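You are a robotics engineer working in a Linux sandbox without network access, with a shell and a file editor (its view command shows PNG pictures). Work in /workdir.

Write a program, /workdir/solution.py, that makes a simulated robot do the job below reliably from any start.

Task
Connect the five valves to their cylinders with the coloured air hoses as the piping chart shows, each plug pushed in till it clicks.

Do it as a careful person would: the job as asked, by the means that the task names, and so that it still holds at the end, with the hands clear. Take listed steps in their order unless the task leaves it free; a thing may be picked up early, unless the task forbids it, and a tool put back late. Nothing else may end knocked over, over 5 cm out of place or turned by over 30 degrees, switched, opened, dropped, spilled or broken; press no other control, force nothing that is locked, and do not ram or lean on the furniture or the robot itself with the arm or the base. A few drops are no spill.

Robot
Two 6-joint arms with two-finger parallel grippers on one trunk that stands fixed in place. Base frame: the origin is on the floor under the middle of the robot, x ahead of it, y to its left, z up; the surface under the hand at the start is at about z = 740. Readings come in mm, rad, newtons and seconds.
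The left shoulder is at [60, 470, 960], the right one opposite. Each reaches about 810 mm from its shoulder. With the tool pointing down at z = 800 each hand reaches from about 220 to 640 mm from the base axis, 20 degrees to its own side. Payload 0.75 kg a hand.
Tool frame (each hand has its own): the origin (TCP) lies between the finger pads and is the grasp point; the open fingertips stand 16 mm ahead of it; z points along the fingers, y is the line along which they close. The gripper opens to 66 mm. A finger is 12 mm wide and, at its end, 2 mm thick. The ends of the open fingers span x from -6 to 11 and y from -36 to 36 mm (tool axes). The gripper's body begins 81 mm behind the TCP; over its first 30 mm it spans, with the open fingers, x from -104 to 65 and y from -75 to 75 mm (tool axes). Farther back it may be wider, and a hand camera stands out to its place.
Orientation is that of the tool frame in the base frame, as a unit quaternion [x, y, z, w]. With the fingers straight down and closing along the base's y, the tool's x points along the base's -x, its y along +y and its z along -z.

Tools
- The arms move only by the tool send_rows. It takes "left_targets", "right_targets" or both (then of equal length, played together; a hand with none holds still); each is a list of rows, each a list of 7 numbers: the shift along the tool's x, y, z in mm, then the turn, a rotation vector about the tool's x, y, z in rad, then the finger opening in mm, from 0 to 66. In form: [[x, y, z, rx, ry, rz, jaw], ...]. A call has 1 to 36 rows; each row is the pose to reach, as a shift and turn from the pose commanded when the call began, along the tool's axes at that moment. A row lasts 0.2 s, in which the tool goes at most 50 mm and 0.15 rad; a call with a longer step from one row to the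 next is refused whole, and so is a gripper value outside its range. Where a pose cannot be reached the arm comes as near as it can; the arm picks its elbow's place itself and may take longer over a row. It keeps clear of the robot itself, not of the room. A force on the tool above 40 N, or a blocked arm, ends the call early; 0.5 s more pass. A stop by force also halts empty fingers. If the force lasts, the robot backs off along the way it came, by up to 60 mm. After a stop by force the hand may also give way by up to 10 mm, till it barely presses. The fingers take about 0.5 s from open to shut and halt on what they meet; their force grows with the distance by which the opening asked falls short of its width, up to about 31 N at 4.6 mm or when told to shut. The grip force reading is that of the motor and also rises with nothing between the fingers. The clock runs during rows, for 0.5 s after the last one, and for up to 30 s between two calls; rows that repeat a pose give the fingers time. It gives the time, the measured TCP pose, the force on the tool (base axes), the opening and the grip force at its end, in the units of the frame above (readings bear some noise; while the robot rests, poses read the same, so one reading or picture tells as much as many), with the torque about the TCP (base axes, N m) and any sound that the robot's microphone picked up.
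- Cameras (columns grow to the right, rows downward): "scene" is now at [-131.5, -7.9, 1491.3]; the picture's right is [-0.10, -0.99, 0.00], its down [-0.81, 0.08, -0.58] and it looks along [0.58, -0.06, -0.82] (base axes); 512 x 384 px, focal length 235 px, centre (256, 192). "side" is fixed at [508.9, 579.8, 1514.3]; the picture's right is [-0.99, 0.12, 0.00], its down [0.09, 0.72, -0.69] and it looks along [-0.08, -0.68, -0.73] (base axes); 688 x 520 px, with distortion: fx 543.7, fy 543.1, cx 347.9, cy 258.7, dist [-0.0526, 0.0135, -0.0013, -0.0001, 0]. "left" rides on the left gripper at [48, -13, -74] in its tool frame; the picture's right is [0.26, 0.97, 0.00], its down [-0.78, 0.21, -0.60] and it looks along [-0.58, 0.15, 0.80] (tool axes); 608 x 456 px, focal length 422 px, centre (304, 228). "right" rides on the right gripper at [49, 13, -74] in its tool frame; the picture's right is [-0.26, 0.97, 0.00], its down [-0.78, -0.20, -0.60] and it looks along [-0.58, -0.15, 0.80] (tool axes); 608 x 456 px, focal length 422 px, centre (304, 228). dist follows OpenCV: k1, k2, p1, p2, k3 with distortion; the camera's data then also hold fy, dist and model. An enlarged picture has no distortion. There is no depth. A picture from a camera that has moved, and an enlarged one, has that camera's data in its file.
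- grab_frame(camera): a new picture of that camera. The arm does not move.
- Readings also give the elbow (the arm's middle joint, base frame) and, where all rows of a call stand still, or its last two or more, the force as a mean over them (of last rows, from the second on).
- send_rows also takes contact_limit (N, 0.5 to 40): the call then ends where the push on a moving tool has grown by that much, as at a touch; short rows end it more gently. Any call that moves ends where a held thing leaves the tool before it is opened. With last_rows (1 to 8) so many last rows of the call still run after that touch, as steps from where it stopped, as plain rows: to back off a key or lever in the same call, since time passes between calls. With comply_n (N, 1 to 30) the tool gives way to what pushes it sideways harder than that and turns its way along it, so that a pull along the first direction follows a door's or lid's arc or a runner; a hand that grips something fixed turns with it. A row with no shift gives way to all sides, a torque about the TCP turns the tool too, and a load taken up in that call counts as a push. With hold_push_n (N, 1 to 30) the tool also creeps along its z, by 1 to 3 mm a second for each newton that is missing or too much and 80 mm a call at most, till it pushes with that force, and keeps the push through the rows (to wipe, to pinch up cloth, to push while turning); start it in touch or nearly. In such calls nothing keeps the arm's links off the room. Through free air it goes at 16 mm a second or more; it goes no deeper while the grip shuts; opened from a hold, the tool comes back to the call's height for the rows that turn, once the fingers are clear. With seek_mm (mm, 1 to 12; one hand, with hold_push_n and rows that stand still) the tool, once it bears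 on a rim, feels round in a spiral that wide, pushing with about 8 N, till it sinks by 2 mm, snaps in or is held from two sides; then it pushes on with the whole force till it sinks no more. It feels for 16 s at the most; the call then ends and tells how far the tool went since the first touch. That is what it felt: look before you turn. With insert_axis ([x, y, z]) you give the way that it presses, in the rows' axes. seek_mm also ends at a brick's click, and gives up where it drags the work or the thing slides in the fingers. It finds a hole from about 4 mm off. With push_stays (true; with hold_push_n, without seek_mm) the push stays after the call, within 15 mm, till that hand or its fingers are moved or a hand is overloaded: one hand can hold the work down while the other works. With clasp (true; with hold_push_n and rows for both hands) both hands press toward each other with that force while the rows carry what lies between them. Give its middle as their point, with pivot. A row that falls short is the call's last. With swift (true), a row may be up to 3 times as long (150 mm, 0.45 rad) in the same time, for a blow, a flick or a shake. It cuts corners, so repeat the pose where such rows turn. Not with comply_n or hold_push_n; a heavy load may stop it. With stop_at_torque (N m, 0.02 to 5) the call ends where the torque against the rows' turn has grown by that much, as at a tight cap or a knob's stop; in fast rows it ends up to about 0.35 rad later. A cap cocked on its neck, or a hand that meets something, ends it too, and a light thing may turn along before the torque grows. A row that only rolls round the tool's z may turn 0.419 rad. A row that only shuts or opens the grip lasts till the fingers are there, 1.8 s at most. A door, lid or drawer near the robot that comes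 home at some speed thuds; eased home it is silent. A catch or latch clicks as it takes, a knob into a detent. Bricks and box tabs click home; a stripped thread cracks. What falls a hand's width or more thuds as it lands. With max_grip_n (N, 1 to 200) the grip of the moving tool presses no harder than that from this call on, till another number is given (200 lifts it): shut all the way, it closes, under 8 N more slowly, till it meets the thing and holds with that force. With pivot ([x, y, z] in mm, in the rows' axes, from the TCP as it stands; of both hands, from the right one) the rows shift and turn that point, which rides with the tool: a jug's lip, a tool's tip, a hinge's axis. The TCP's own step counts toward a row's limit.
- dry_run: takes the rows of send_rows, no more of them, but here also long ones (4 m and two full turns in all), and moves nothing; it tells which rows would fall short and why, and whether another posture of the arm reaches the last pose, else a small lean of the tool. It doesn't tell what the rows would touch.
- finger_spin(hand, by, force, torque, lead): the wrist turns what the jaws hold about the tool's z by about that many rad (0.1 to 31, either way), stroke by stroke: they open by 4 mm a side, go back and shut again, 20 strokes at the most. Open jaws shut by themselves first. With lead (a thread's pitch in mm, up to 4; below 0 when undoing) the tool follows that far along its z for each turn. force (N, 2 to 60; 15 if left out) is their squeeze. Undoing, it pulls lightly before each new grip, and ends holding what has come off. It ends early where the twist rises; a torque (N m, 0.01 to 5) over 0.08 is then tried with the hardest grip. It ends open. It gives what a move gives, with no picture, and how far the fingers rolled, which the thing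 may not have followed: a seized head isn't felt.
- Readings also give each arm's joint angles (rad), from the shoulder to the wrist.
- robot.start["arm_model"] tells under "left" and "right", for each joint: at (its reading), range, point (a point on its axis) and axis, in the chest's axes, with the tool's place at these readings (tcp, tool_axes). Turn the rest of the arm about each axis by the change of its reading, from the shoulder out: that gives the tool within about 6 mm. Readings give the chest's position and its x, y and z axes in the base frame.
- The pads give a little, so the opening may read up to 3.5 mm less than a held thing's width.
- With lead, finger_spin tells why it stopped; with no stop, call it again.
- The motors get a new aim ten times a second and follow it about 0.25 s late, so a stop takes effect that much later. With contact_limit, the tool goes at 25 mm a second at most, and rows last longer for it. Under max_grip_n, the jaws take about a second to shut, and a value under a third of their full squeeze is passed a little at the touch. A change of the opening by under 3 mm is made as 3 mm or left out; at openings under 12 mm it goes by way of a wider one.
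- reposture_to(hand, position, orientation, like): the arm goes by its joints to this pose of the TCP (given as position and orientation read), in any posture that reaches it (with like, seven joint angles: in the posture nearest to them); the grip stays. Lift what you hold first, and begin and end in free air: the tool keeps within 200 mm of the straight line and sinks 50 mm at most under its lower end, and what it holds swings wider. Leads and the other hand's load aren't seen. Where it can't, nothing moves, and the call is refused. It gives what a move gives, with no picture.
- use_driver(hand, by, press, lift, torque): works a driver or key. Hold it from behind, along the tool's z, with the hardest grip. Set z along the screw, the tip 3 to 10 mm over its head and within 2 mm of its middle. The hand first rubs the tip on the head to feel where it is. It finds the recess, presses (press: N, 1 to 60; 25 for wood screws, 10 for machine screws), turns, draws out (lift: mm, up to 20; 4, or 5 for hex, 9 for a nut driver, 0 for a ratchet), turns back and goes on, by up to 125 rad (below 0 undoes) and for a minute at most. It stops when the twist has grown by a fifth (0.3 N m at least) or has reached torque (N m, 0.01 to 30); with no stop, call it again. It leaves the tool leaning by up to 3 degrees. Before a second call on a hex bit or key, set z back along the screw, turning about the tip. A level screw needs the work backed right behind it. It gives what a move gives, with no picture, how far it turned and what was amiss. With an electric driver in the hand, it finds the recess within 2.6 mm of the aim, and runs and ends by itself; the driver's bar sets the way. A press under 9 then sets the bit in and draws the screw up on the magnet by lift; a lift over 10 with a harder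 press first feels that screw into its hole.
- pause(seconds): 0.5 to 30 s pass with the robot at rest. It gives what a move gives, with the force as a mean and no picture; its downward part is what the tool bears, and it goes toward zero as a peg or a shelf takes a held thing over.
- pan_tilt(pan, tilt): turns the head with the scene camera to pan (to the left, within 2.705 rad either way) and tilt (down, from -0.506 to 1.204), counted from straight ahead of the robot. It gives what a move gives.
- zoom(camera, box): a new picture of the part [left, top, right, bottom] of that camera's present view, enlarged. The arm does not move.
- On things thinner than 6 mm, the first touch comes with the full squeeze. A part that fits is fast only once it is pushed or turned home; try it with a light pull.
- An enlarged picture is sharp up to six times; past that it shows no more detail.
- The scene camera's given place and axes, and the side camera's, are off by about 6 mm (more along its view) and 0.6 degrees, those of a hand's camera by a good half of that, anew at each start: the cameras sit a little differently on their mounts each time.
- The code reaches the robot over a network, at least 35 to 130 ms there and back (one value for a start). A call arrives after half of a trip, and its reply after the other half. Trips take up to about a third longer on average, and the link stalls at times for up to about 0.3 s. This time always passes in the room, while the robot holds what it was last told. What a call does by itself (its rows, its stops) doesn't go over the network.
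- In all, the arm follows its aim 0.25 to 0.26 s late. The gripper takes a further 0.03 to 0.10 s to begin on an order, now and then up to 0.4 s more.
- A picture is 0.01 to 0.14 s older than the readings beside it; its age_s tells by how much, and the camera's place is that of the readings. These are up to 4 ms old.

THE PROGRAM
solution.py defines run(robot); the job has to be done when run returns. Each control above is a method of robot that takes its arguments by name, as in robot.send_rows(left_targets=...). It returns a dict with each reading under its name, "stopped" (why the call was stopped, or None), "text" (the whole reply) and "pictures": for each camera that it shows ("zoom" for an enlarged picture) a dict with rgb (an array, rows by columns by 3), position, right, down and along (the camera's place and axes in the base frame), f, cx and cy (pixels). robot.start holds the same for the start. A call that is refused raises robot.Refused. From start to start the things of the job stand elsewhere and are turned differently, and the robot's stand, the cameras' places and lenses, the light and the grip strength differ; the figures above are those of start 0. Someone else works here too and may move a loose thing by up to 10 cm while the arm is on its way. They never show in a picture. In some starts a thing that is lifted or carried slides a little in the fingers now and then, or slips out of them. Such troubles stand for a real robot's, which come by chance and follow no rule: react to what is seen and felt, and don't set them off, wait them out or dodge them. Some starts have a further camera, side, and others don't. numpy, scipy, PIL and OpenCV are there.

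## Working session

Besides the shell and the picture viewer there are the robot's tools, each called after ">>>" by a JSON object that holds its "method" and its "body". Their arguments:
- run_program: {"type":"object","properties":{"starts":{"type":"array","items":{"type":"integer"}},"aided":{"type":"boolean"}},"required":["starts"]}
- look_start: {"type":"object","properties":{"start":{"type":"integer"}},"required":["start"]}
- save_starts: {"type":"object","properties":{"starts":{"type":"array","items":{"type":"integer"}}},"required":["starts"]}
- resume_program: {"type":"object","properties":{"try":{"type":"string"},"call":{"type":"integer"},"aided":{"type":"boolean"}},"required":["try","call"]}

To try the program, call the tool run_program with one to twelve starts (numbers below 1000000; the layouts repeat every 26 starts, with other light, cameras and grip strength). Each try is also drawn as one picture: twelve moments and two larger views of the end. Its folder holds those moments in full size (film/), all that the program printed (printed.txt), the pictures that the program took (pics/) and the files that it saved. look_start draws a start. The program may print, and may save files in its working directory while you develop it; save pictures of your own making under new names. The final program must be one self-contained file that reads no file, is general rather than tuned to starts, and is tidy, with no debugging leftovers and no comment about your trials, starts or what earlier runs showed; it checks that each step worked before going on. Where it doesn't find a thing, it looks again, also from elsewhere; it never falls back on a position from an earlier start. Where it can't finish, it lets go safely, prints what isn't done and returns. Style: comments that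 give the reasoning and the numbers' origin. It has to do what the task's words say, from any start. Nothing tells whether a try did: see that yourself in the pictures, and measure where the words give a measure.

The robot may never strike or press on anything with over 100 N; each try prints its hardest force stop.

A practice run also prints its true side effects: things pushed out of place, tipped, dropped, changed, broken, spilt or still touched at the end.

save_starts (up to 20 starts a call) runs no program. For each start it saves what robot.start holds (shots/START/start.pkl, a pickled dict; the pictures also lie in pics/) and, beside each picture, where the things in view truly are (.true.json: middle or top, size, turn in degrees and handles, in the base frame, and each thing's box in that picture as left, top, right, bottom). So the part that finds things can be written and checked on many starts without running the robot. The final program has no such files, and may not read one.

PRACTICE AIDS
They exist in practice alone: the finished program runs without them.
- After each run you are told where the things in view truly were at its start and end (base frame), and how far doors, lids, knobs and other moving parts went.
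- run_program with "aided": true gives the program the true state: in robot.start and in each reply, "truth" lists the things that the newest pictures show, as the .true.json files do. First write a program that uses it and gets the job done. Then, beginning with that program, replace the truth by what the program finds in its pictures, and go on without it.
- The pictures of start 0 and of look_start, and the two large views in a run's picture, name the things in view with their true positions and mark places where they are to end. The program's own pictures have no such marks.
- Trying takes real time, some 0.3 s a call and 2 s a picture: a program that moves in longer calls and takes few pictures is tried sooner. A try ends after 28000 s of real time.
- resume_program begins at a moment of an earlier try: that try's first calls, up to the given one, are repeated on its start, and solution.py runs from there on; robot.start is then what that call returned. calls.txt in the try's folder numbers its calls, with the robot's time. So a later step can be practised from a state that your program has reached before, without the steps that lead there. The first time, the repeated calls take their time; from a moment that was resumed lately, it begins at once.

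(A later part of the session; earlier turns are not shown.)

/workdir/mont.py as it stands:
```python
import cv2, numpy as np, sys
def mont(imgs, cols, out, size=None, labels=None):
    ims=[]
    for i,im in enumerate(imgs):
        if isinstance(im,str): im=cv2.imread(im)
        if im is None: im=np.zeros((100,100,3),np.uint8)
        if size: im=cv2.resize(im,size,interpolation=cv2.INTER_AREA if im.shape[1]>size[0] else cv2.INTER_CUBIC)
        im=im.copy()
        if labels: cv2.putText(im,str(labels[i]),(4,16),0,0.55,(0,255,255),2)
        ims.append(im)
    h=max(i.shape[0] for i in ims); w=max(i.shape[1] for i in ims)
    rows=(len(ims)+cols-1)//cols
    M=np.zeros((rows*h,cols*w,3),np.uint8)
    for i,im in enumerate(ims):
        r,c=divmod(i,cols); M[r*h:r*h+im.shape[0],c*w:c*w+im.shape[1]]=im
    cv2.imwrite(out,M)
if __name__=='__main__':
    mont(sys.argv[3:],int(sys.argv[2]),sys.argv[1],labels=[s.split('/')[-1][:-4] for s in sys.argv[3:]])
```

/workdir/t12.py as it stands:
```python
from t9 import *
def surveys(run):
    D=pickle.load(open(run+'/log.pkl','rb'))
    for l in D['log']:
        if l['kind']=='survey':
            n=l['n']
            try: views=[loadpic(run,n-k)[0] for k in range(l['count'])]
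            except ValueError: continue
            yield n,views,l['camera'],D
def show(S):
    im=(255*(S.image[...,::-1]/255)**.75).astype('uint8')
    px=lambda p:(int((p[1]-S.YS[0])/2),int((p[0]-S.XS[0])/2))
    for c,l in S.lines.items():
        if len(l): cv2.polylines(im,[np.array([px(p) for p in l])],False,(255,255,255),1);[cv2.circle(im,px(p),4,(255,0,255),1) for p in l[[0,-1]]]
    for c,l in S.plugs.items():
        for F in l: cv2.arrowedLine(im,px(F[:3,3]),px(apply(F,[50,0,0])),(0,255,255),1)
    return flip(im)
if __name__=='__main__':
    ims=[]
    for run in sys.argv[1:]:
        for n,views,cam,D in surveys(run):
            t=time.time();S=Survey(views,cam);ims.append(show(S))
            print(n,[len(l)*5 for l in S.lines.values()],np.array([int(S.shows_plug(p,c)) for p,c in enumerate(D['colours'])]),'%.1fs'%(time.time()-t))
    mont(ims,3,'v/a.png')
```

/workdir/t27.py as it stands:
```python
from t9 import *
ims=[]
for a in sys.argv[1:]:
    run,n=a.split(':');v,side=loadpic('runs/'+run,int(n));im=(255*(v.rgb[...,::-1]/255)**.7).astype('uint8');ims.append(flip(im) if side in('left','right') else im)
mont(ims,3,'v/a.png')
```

```bash
cd /workdir && ./sum.sh runs/026_start{6,7,10,11} | cut -c1-150; python3 t13.py runs/026_start5 142 298;  python3 t13.py runs/026_start9 31
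```

```text
== runs/026_start6
31 R green L4 [-59 -283] -96 l0 r18 cr 0.00 c52 LAY [-115 -283] -96
51 R green L4 [-119 -283] -101 l40 r0 cr 0.00 c-282 PLUG + OK
92 L green E [-45 128] 65 l0 r-18 cr 0.00 c-109 LAY [-141 88] 65
110 R green E [-147 92] 69 l40 r12 cr 0.58 c-69 PLUG + OK
151 L red L1 [-140 131] 108 l0 r0 cr 0.14 c137 LAY [-167 291] 108
169 L red L1 [-146 241] 96 l20 r0 cr 0.42 c167 !something is in the way of a finger
185 L red L1 [-143 243] 91 l40 r-12 cr 0.35 c163 !it lies awkwardly
194 R black D [-199 -332] -88 l40 r0 cr 0.00 c215 STOP !stopped in row 1 (right hand): the force on t
210 R black D [-212 124] 90 l40 r0 cr 0.00 c-40 STOP !stopped in row 1 (right hand): the force on t
226 R black D [-200 -331] -90 l20 r0 cr 0.00 c-35 STOP !stopped in row 1 (right hand): the force on t
242 R black D [-196 -330] -89 l40 r0 cr 0.00 c19 PLUG far [-185 -377] + OK
292 R black LIFT [-221 -362] -85 l40 r0 cr 0.00 c-123 PLUG x x + OK
376 R blue B [-256 -200] -92 l40 r0 cr 0.00 c253 PLUG far [-185 -293] x + OK
441 R blue L3 [-210 -286] -83 l40 r0 cr 0.00 c-141 PLUG + OK
481 L yellow C [-114 297] 82 l40 r0 cr 0.00 c264 PLUG far [-185 335] + OK
529 L yellow L2 [-200 337] 87 l40 r0 cr 0.00 c-146 PLUG + OK
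569 L red A [-138 201] 100 l0 r0 BARE cr 0.00 c265 LAY [-167 241] 100
587 L red A [-163 248] 106 l20 r0 cr 0.00 c-24 LAY [-219 248] 106
605 L red A [-214 240] 118 l0 r0 back cr 0.00 c-51 LAY [-219 320] 93
623 L red A [-221 325] 96 l40 r0 cr 0.00 c-42 PLUG far [-130 354] + OK
672 L red L1 [-177 401] 68 l40 r12 cr 0.00 c-82 PLUG + OK
== runs/026_start7
31 L yellow L2 [-44 298] 87 l40 r-24 cr 0.00 c22 PLUG + OK
74 R yellow C [-42 -152] -87 l20 r18 cr 1.00 c-51 LAY [-115 -152] -62
93 R yellow C [-118 -158] -72 l40 r0 cr 1.00 c-43 PLUG + OK
133 R green E [-164 -251] -85 l40 r0 cr 0.00 c175 PLUG far [-185 -419] x + OK
197 R green L4 [-214 -412] -86 l40 r0 cr 0.00 c-140 PLUG + OK
237 R blue B [-260 -150] -94 l40 r-12 cr 0.00 c281 PLUG far [-185 -293] x + OK
307 R blue L3 [-236 -282] -91 l40 r0 cr 0.00 c-134 PLUG + OK
347 L red A [-171 72] 100 l0 r0 cr 1.00 c303 LAY [-141 232] 100
366 L red A [-140 236] 102 l40 r-12 cr 0.00 c-125 PLUG far [-150 384] x + OK
436 L red L1 [-202 389] -112 l40 r18 back cr 0.00 c-49 LAY [-115 269] -112
454 L red L1 [-123 322] 51 l40 r0 cr 0.00 c-149 PLUG x + OK
513 R black D [-212 -132] -90 l40 r0 cr 0.75 c296 PLUG far [-185 -377] + OK
562 R black LIFT [-212 -367] -85 l40 r0 cr 0.00 c-133 PLUG + OK
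== runs/026_start10
31 L yellow C [-35 315] 90 l0 r0 back cr 0.00 c144 LAY [-115 315] 90
49 L yellow L2 [-118 316] 101 l40 r0 cr 0.00 c53 PLUG + OK
89 R yellow C [-26 -136] -40 l40 r0 cr 0.00 c-201 PLUG + OK
130 R green E [-155 -297] -89 l40 r0 cr 0.00 c179 PLUG far [-130 -354] + OK
178 R green L4 [-175 -399] -69 l40 r0 cr 0.06 c-138 STOP !stopped in row 1 (right hand): the force on t
194 R green L4 [-173 -398] -70 l20 r0 cr 0.00 c-100 LAY [-115 -398] -70
212 R green L4 [-117 -402] -59 l40 r0 cr 0.00 c-167 PLUG + OK
252 R black D [-206 -386] -94 l40 r0 cr 0.00 c205 PLUG far [-185 -377] + OK
301 R black LIFT [-213 -363] -77 l40 r0 cr 0.00 c-134 PLUG + OK
341 L red A [-117 198] 94 l20 r0 cr 0.22 c207 !something is in the way of a finger STOP
356 L red A [-114 144] 80 l0 r0 BARE cr 0.00 c-62 LAY [-115 224] 80 STOP
376 L red A [-118 278] 93 l40 r0 cr 0.00 c-161 PLUG far [-130 354] + OK
425 L red L1 [-142 409] 64 l40 r24 cr 0.00 c-116 PLUG + OK
466 R blue B [-213 -92] -93 l0 r0 BARE cr 0.00 c348 LAY [-219 -132] -93
484 R blue B [-212 -205] -81 l40 r0 cr 0.00 c-43 PLUG far [-185 -293] + OK
536 R blue L3 [-219 -288] -87 l40 r0 cr 0.00 c-138 PLUG + OK
== runs/026_start11
31 R green E [-132 -314] -85 l40 r0 cr 0.17 c177 PLUG far [-185 -419] x + OK
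98 R green L4 [-220 -402] -84 l40 r0 cr 0.00 c-136 PLUG x x + OK
175 L red L1 [-125 60] 97 l0 r0 cr 0.00 c114 LAY [-167 220] 97
193 L red L1 [-169 222] 97 l40 r0 cr 0.00 c99 PLUG + OK
232 L red A [-150 -3] -86 l15 r0 BARE cr 0.00 c-35 LAY [-193 116] -86
250 L red A [-202 -20] -75 l20 r0 cr 1.00 c9 LAY [-193 59] -75
269 L red A [-251 5] -79 l20 r0 cr 0.86 c3 LAY [-141 45] -79
288 L red A [-200 -10] -70 l40 r-12 cr 0.84 c45 PLUG + OK
328 L yellow C [-17 232] 69 l40 r-24 cr 0.51 c263 PLUG far [-185 335] !the plug sits badly in the fingers LAY [-11 234] 62
349 L yellow C [-64 175] 57 l15 r0 BARE cr 0.00 c-9 LAY [-115 135] 57
367 L yellow C [-94 198] 77 l0 r0 BARE cr 0.00 c-22 LAY [-115 278] 77 STOP
387 L yellow C [-79 309] 33 l40 r0 cr 0.00 c-62 PLUG far [-185 335] + OK
436 L yellow L2 [-239 282] 92 l40 r0 cr 0.48 c-67 PLUG + OK
477 R blue B [-261 -332] -91 l40 r-12 cr 0.00 c295 PLUG far [-185 -293] x + OK
543 R blue L3 [-235 -282] -92 l40 r0 cr 0.00 c-134 PLUG + OK
583 R black D [-210 -77] -78 l0 r0 BARE cr 0.00 c347 LAY [-167 -197] -78
601 R black D [-170 -257] -79 l40 r0 cr 0.00 c-90 PLUG far [-185 -377] + OK
651 R black LIFT [-205 -367] -81 l40 r0 cr 0.00 c-135 PLUG + OK
      red LANE 1 [(0, 'l')] | red LANE 1 left cost -48 [-166.  243.] 93 lean 40 roll -12   
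      red VALVE A [(12, 'l'), (21, 'r')] | red VALVE A right cost 275 [-118. -206.] -77 lean 40 roll 0   
      blue VALVE B [(2, 'r')] | blue VALVE B right cost 118 [-153.  -98.] 84 lean 20 roll 0   -> [-193.  -98.] 84
      blue LANE 3 [] | None
      yellow LANE 2 [(118, 'r')] | yellow LANE 2 right cost 231 [ -89. -181.] -97 lean 0 roll 0  BARE -> [-115. -221.] -97
      yellow VALVE C [(103, 'l')] | yellow VALVE C left cost 182 [-80. 157.] 89 lean 0 roll 0   -> [-115.  277.] 89
      yellow LANE 2 [(0, 'l'), (116, 'r')] | yellow LANE 2 left cost 208 [-80. 157.] 89 lean 0 roll 0   -> [-115.  277.] 89
      yellow VALVE C [(103, 'l'), (0, 'r')] | yellow VALVE C right cost 534 [ -89. -181.] -97 lean 0 roll 0  BARE -> [-115. -221.] -97
      green VALVE E [(0, 'r')] | green VALVE E right cost 191 [-125.  188.] 96 lean 40 roll 0   
      green LANE 4 [(8, 'r')] | green LANE 4 right cost -45 [-147. -263.] -94 lean 40 roll 0   
142 green LANE 4 right cost 86 [-147. -263.] -94 lean 40 roll 0    5.1s
      blue VALVE B [(0, 'r')] | blue VALVE B right cost 117 [-136. -118.] 89 lean 20 roll 0   -> [-193. -118.] 89
      blue LANE 3 [] | None
      yellow LANE 2 [(118, 'r')] | yellow LANE 2 right cost 232 [ -86. -167.] -91 lean 0 roll 0  BARE -> [-115. -207.] -91
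      yellow VALVE C [(103, 'l')] | yellow VALVE C left cost 175 [-80. 157.] 87 lean 0 roll 0   -> [-115.  277.] 87
      yellow LANE 2 [(0, 'l'), (116, 'r')] | yellow LANE 2 left cost 201 [-80. 157.] 87 lean 0 roll 0   -> [-115.  277.] 87
      yellow VALVE C [(103, 'l'), (0, 'r')] | yellow VALVE C right cost 542 [ -86. -167.] -91 lean 0 roll 0  BARE -> [-115. -207.] -91
      green VALVE E [(6, 'r')] | green VALVE E right cost 125 [-116. -249.] -96 lean 20 roll 0   -> [-193. -249.] -96
      green LANE 4 [] | None
298 green VALVE E right cost 245 [-116. -249.] -96 lean 20 roll 0   -> [-193. -249.] -96 7.9s
      red LANE 1 [(0, 'l')] | red LANE 1 left cost -60 [-191.  244.] 93 lean 40 roll 0   
      red VALVE A [(0, 'l'), (76, 'r')] | red VALVE A right cost 297 [-100. -197.] -69 lean 40 roll 0   
      blue VALVE B [(29, 'r')] | blue VALVE B right cost 41 [-249. -288.] -88 lean 40 roll -12   far [-185. -293.]
      blue LANE 3 [] | None
      yellow LANE 2 [] | None
      yellow VALVE C [(51, 'l')] | yellow VALVE C left cost 155 [-31. 201.] 91 lean 0 roll 36 back  -> [-167.  321.] 91
      yellow LANE 2 [(0, 'l')] | yellow LANE 2 left cost 234 [-31. 201.] 91 lean 0 roll 36 back  -> [-167.  321.] 91
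      yellow VALVE C [(51, 'l'), (0, 'r')] | yellow VALVE C right cost 426 [ -34. -250.] -90 lean 0 roll -36 back  -> [-115. -330.] -90
      green VALVE E [(0, 'r')] | green VALVE E right cost 233 [-157.  176.] 115 lean 40 roll -24   
      green LANE 4 [(0, 'r')] | green LANE 4 right cost -60 [-141. -258.] -100 lean 40 roll 0   
      black VALVE D [(101, 'l'), (0, 'r')] | black VALVE D left cost 479 [-115.  321.] 81 lean 20 roll 0   -> [-219.  201.] 81
      black LIFT [(8, 'r')] | black LIFT right cost 76 [-200.  -74.] -109 lean 0 roll 0  BARE -> [-219. -114.] -109
31 green LANE 4 right cost 59 [-141. -258.] -100 lean 40 roll 0    3.2s
```

```bash
cd /workdir && python3 - <<'E'
import cv2,glob
from mont import mont
ims=[];lab=[]
for s in range(26):
    im=cv2.imread(glob.glob('shots/%d/pics/*scene.png'%s)[0]) if glob.glob('shots/%d/pics/*scene.png'%s) else None
    if s in (1,)+tuple(range(13,26)):
        ims.append(cv2.resize(im[140:330,90:420],None,fx=1.3,fy=1.3,interpolation=cv2.INTER_CUBIC));lab.append(s)
mont(ims,4,'v/a.png',labels=lab)
E
```

```text
(no output)
```

View /workdir/v/a.png

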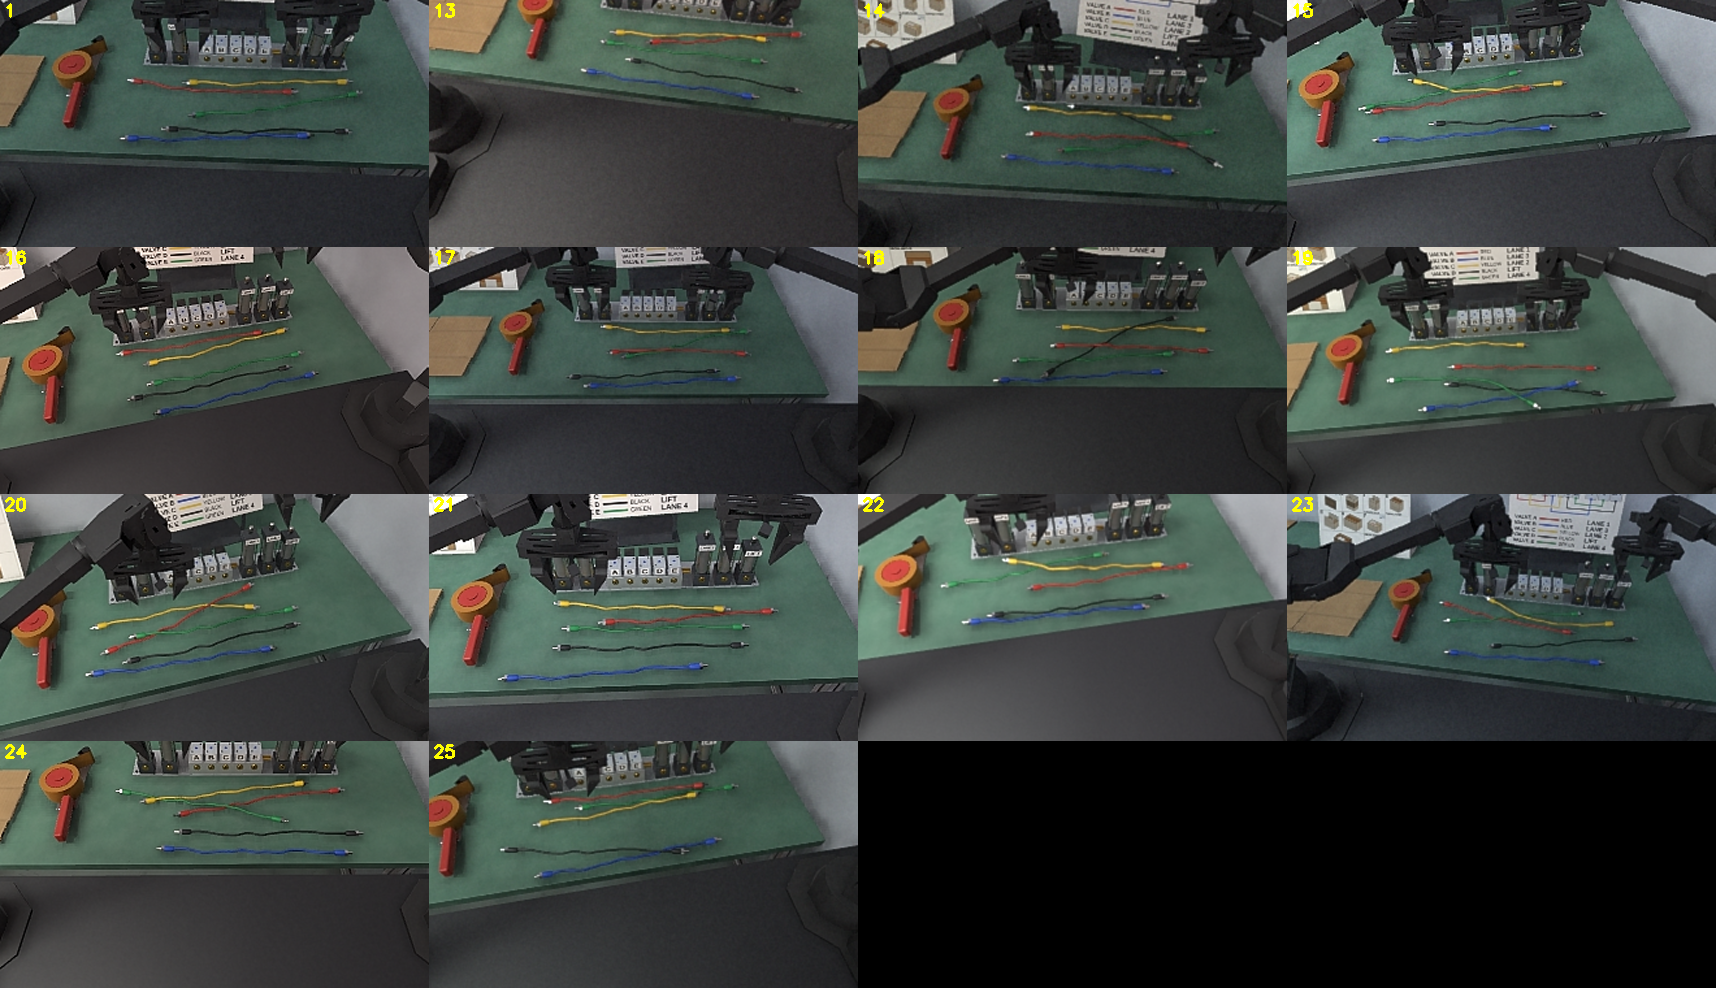

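```bash
cd /workdir && cat t15.py; python3 t15.py runs/026_start12 536 566 | cut -c1-150; python3 t27.py 026_start12:538 026_start12:541 026_start12:563; grep -E "^(540|564) " runs/026_start12/calls.txt | cut -c1-300; ls runs/026_start12
```

```text
from t13 import *
run=sys.argv[1];a,b=map(int,sys.argv[2:4]);D=pickle.load(open(run+'/log.pkl','rb'))
for l in D['log']:
    if l['kind']=='move' and a<=l['n']<=b:
        T=l['pose'];print(l['n'],l['side'],T[:3,3].round(0),'z',T[:3,2].round(2),'x',T[:3,0].round(2),'q',l['q'].round(2),'gap',l['gap'],'F',l['F'])
536 left [-214.  389.  -22.] z [ 0.04  0.66 -0.75] x [-0.06 -0.75 -0.66] q [ 0.93  0.6   2.04 -0.43  1.16  2.86] gap 13.8 F [-5.6, 6.4, 12.4]
537 left [-215.  390.   21.] z [ 0.04  0.66 -0.75] x [-0.06 -0.75 -0.66] q [ 0.93  0.48  2.06 -0.41  1.26  2.8 ] gap 13.8 F [4.4, -5.8, -6.0]
540 left [-95. 238.  11.] z [ 0.64  0.01 -0.77] x [-0.77  0.01 -0.64] q [ 0.96  0.53  1.99 -1.25  0.62  2.15] gap 13.2 F [-4.1, 5.0, 2.6]
542 left [-94. 238.  11.] z [ 0.64  0.   -0.76] x [-0.76  0.01 -0.64] q [ 0.96  0.53  1.99 -1.25  0.62  2.15] gap 13.2 F [-0.2, -0.9, -1.2]
543 left [-113.  237.   10.] z [ 0.65  0.   -0.76] x [-0.76  0.01 -0.65] q [ 1.01  0.51  2.03 -1.26  0.64  2.22] gap 13.2 F [5.1, -6.0, -5.9]
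545 left [-211.  386.    8.] z [ 0.05  0.64 -0.77] x [-0.06 -0.76 -0.64] q [ 0.92  0.51  2.06 -0.42  1.21  2.82] gap 13.2 F [0.5, -1.7, 3.4]
546 left [-213.  387.  -17.] z [ 0.04  0.65 -0.76] x [-0.05 -0.76 -0.65] q [ 0.93  0.59  2.05 -0.43  1.16  2.86] gap 13.2 F [-5.9, 5.2, 15.2]
547 left [-212.  386.  -21.] z [ 0.05  0.64 -0.76] x [-0.05 -0.76 -0.64] q [ 0.92  0.59  2.05 -0.43  1.15  2.87] gap 27.3 F [-1.9, 2.1, 3.5]
548 left [-220.  385.   21.] z [ 0.05  0.64 -0.77] x [-0.04 -0.77 -0.64] q [ 0.94  0.46  2.08 -0.39  1.24  2.83] gap 27.3 F [2.9, -5.4, -5.0]
549 left [-158.  513.  219.] z [ 0.2   0.   -0.98] x [-0.94  0.28 -0.19] q [ 0.14 -0.38  2.17  0.01  1.18 -0.05] gap 27.3 F [-5.5, 0.2, -3.3]
553 left [-223.  332.   36.] z [-0.07  0.67 -0.74] x [-0.24 -0.73 -0.64] q [ 0.99  0.56  1.82 -0.26  1.47  2.57] gap 40.2 F [-4.6, 5.9, 4.1]
555 left [-213.  375.    1.] z [-0.06  0.66 -0.74] x [-0.24 -0.73 -0.64] q [ 0.9   0.58  1.95 -0.32  1.3   2.58] gap 27.3 F [0.9, -3.1, 3.0]
557 left [-213.  388.   -8.] z [-0.06  0.66 -0.75] x [-0.24 -0.74 -0.63] q [ 0.88  0.59  1.99 -0.34  1.25  2.58] gap 27.3 F [0.1, -1.8, 3.0]
558 left [-214.  388.  -13.] z [-0.07  0.66 -0.74] x [-0.25 -0.73 -0.63] q [ 0.88  0.6   1.99 -0.34  1.24  2.58] gap 27.3 F [-1.4, -0.3, 3.0]
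559 left [-215.  390.  -18.] z [-0.07  0.67 -0.74] x [-0.25 -0.73 -0.64] q [ 0.88  0.62  1.99 -0.34  1.24  2.58] gap 27.3 F [-3.2, 4.1, 3.6]
560 left [-213.  389.  -19.] z [-0.07  0.67 -0.74] x [-0.25 -0.73 -0.64] q [ 0.88  0.63  1.98 -0.34  1.25  2.59] gap 26.5 F [-6.9, 7.3, 11.7]
561 left [-212.  388.  -21.] z [-0.07  0.67 -0.74] x [-0.25 -0.73 -0.64] q [ 0.88  0.64  1.97 -0.35  1.24  2.58] gap 14.0 F [-5.0, 5.5, 9.3]
562 left [-213.  389.   23.] z [-0.07  0.67 -0.74] x [-0.25 -0.73 -0.64] q [ 0.88  0.51  1.99 -0.33  1.34  2.54] gap 14.0 F [5.1, -5.5, -6.6]
565 left [-209.  380.  280.] z [ 0.    0.67 -0.74] x [-0.33 -0.7  -0.63] q [ 0.92  0.07  1.66 -0.4   2.03  2.17] gap 0.0 F [0.4, 0.9, -0.6]
566 left [-209.  380.  280.] z [ 0.    0.67 -0.74] x [-0.33 -0.7  -0.63] q [ 0.92  0.07  1.66 -0.4   2.03  2.17] gap 27.0 F [1.3, -2.3, 1.1]
540 828.2 s send_rows
564 871.2 s send_rows
calls.txt
d0007_survey.jpg
d0011_cal.jpg
d0013_cal.jpg
d0015_cal.jpg
d0017_cal.jpg
d0021_cal.jpg
d0023_cal.jpg
d0025_cal.jpg
d0027_cal.jpg
d0031_survey.jpg
d0033_spot.jpg
d0035_spot.jpg
d0044_took.jpg
d0054_align.jpg
d0059_align.jpg
d0062_align.jpg
d0072_align.jpg
d0077_align.jpg
d0080_align.jpg
d0100_survey.jpg
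d0102_spot.jpg
d0104_spot.jpg
d0111_took.jpg
d0113_align.jpg
d0118_align.jpg
d0121_align.jpg
d0131_align.jpg
d0136_align.jpg
d0139_align.jpg
d0149_align.jpg
d0154_align.jpg
d0157_align.jpg
d0169_align.jpg
d0174_align.jpg
d0177_align.jpg
d0187_align.jpg
d0192_align.jpg
d0195_align.jpg
d0216_survey.jpg
d0218_spot.jpg
d0220_spot.jpg
d0227_took.jpg
d0237_align.jpg
d0242_align.jpg
d0245_align.jpg
d0266_survey.jpg
d0268_spot.jpg
d0270_spot.jpg
d0282_survey.jpg
d0284_spot.jpg
d0286_spot.jpg
d0292_took.jpg
d0294_align.jpg
d0299_align.jpg
d0302_align.jpg
d0312_align.jpg
d0317_align.jpg
d0320_align.jpg
d0338_survey.jpg
d0340_spot.jpg
d0342_spot.jpg
d0349_took.jpg
d0359_align.jpg
d0364_align.jpg
d0367_align.jpg
d0377_align.jpg
d0382_align.jpg
d0385_align.jpg
d0404_survey.jpg
d0406_spot.jpg
d0408_spot.jpg
d0416_took.jpg
d0418_align.jpg
d0423_align.jpg
d0426_align.jpg
d0444_survey.jpg
d0446_spot.jpg
d0448_spot.jpg
d0462_survey.jpg
d0464_spot.jpg
d0466_spot.jpg
d0473_took.jpg
d0483_align.jpg
d0488_align.jpg
d0491_align.jpg
d0509_survey.jpg
d0511_spot.jpg
d0513_spot.jpg
d0527_survey.jpg
d0529_spot.jpg
d0531_spot.jpg
d0538_took.jpg
d0552_survey.jpg
d0554_spot.jpg
d0556_spot.jpg
d0563_took.jpg
d0571_survey.jpg
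d0573_spot.jpg
d0575_spot.jpg
d0584_took.jpg
d0594_align.jpg
d0599_align.jpg
d0602_align.jpg
d0621_survey.jpg
d0623_spot.jpg
d0625_spot.jpg
d0632_took.jpg
d0634_align.jpg
d0639_align.jpg
d0642_align.jpg
d0660_survey.jpg
dev.txt
film
film.png
log.pkl
pics
printed.txt
solution.py
```

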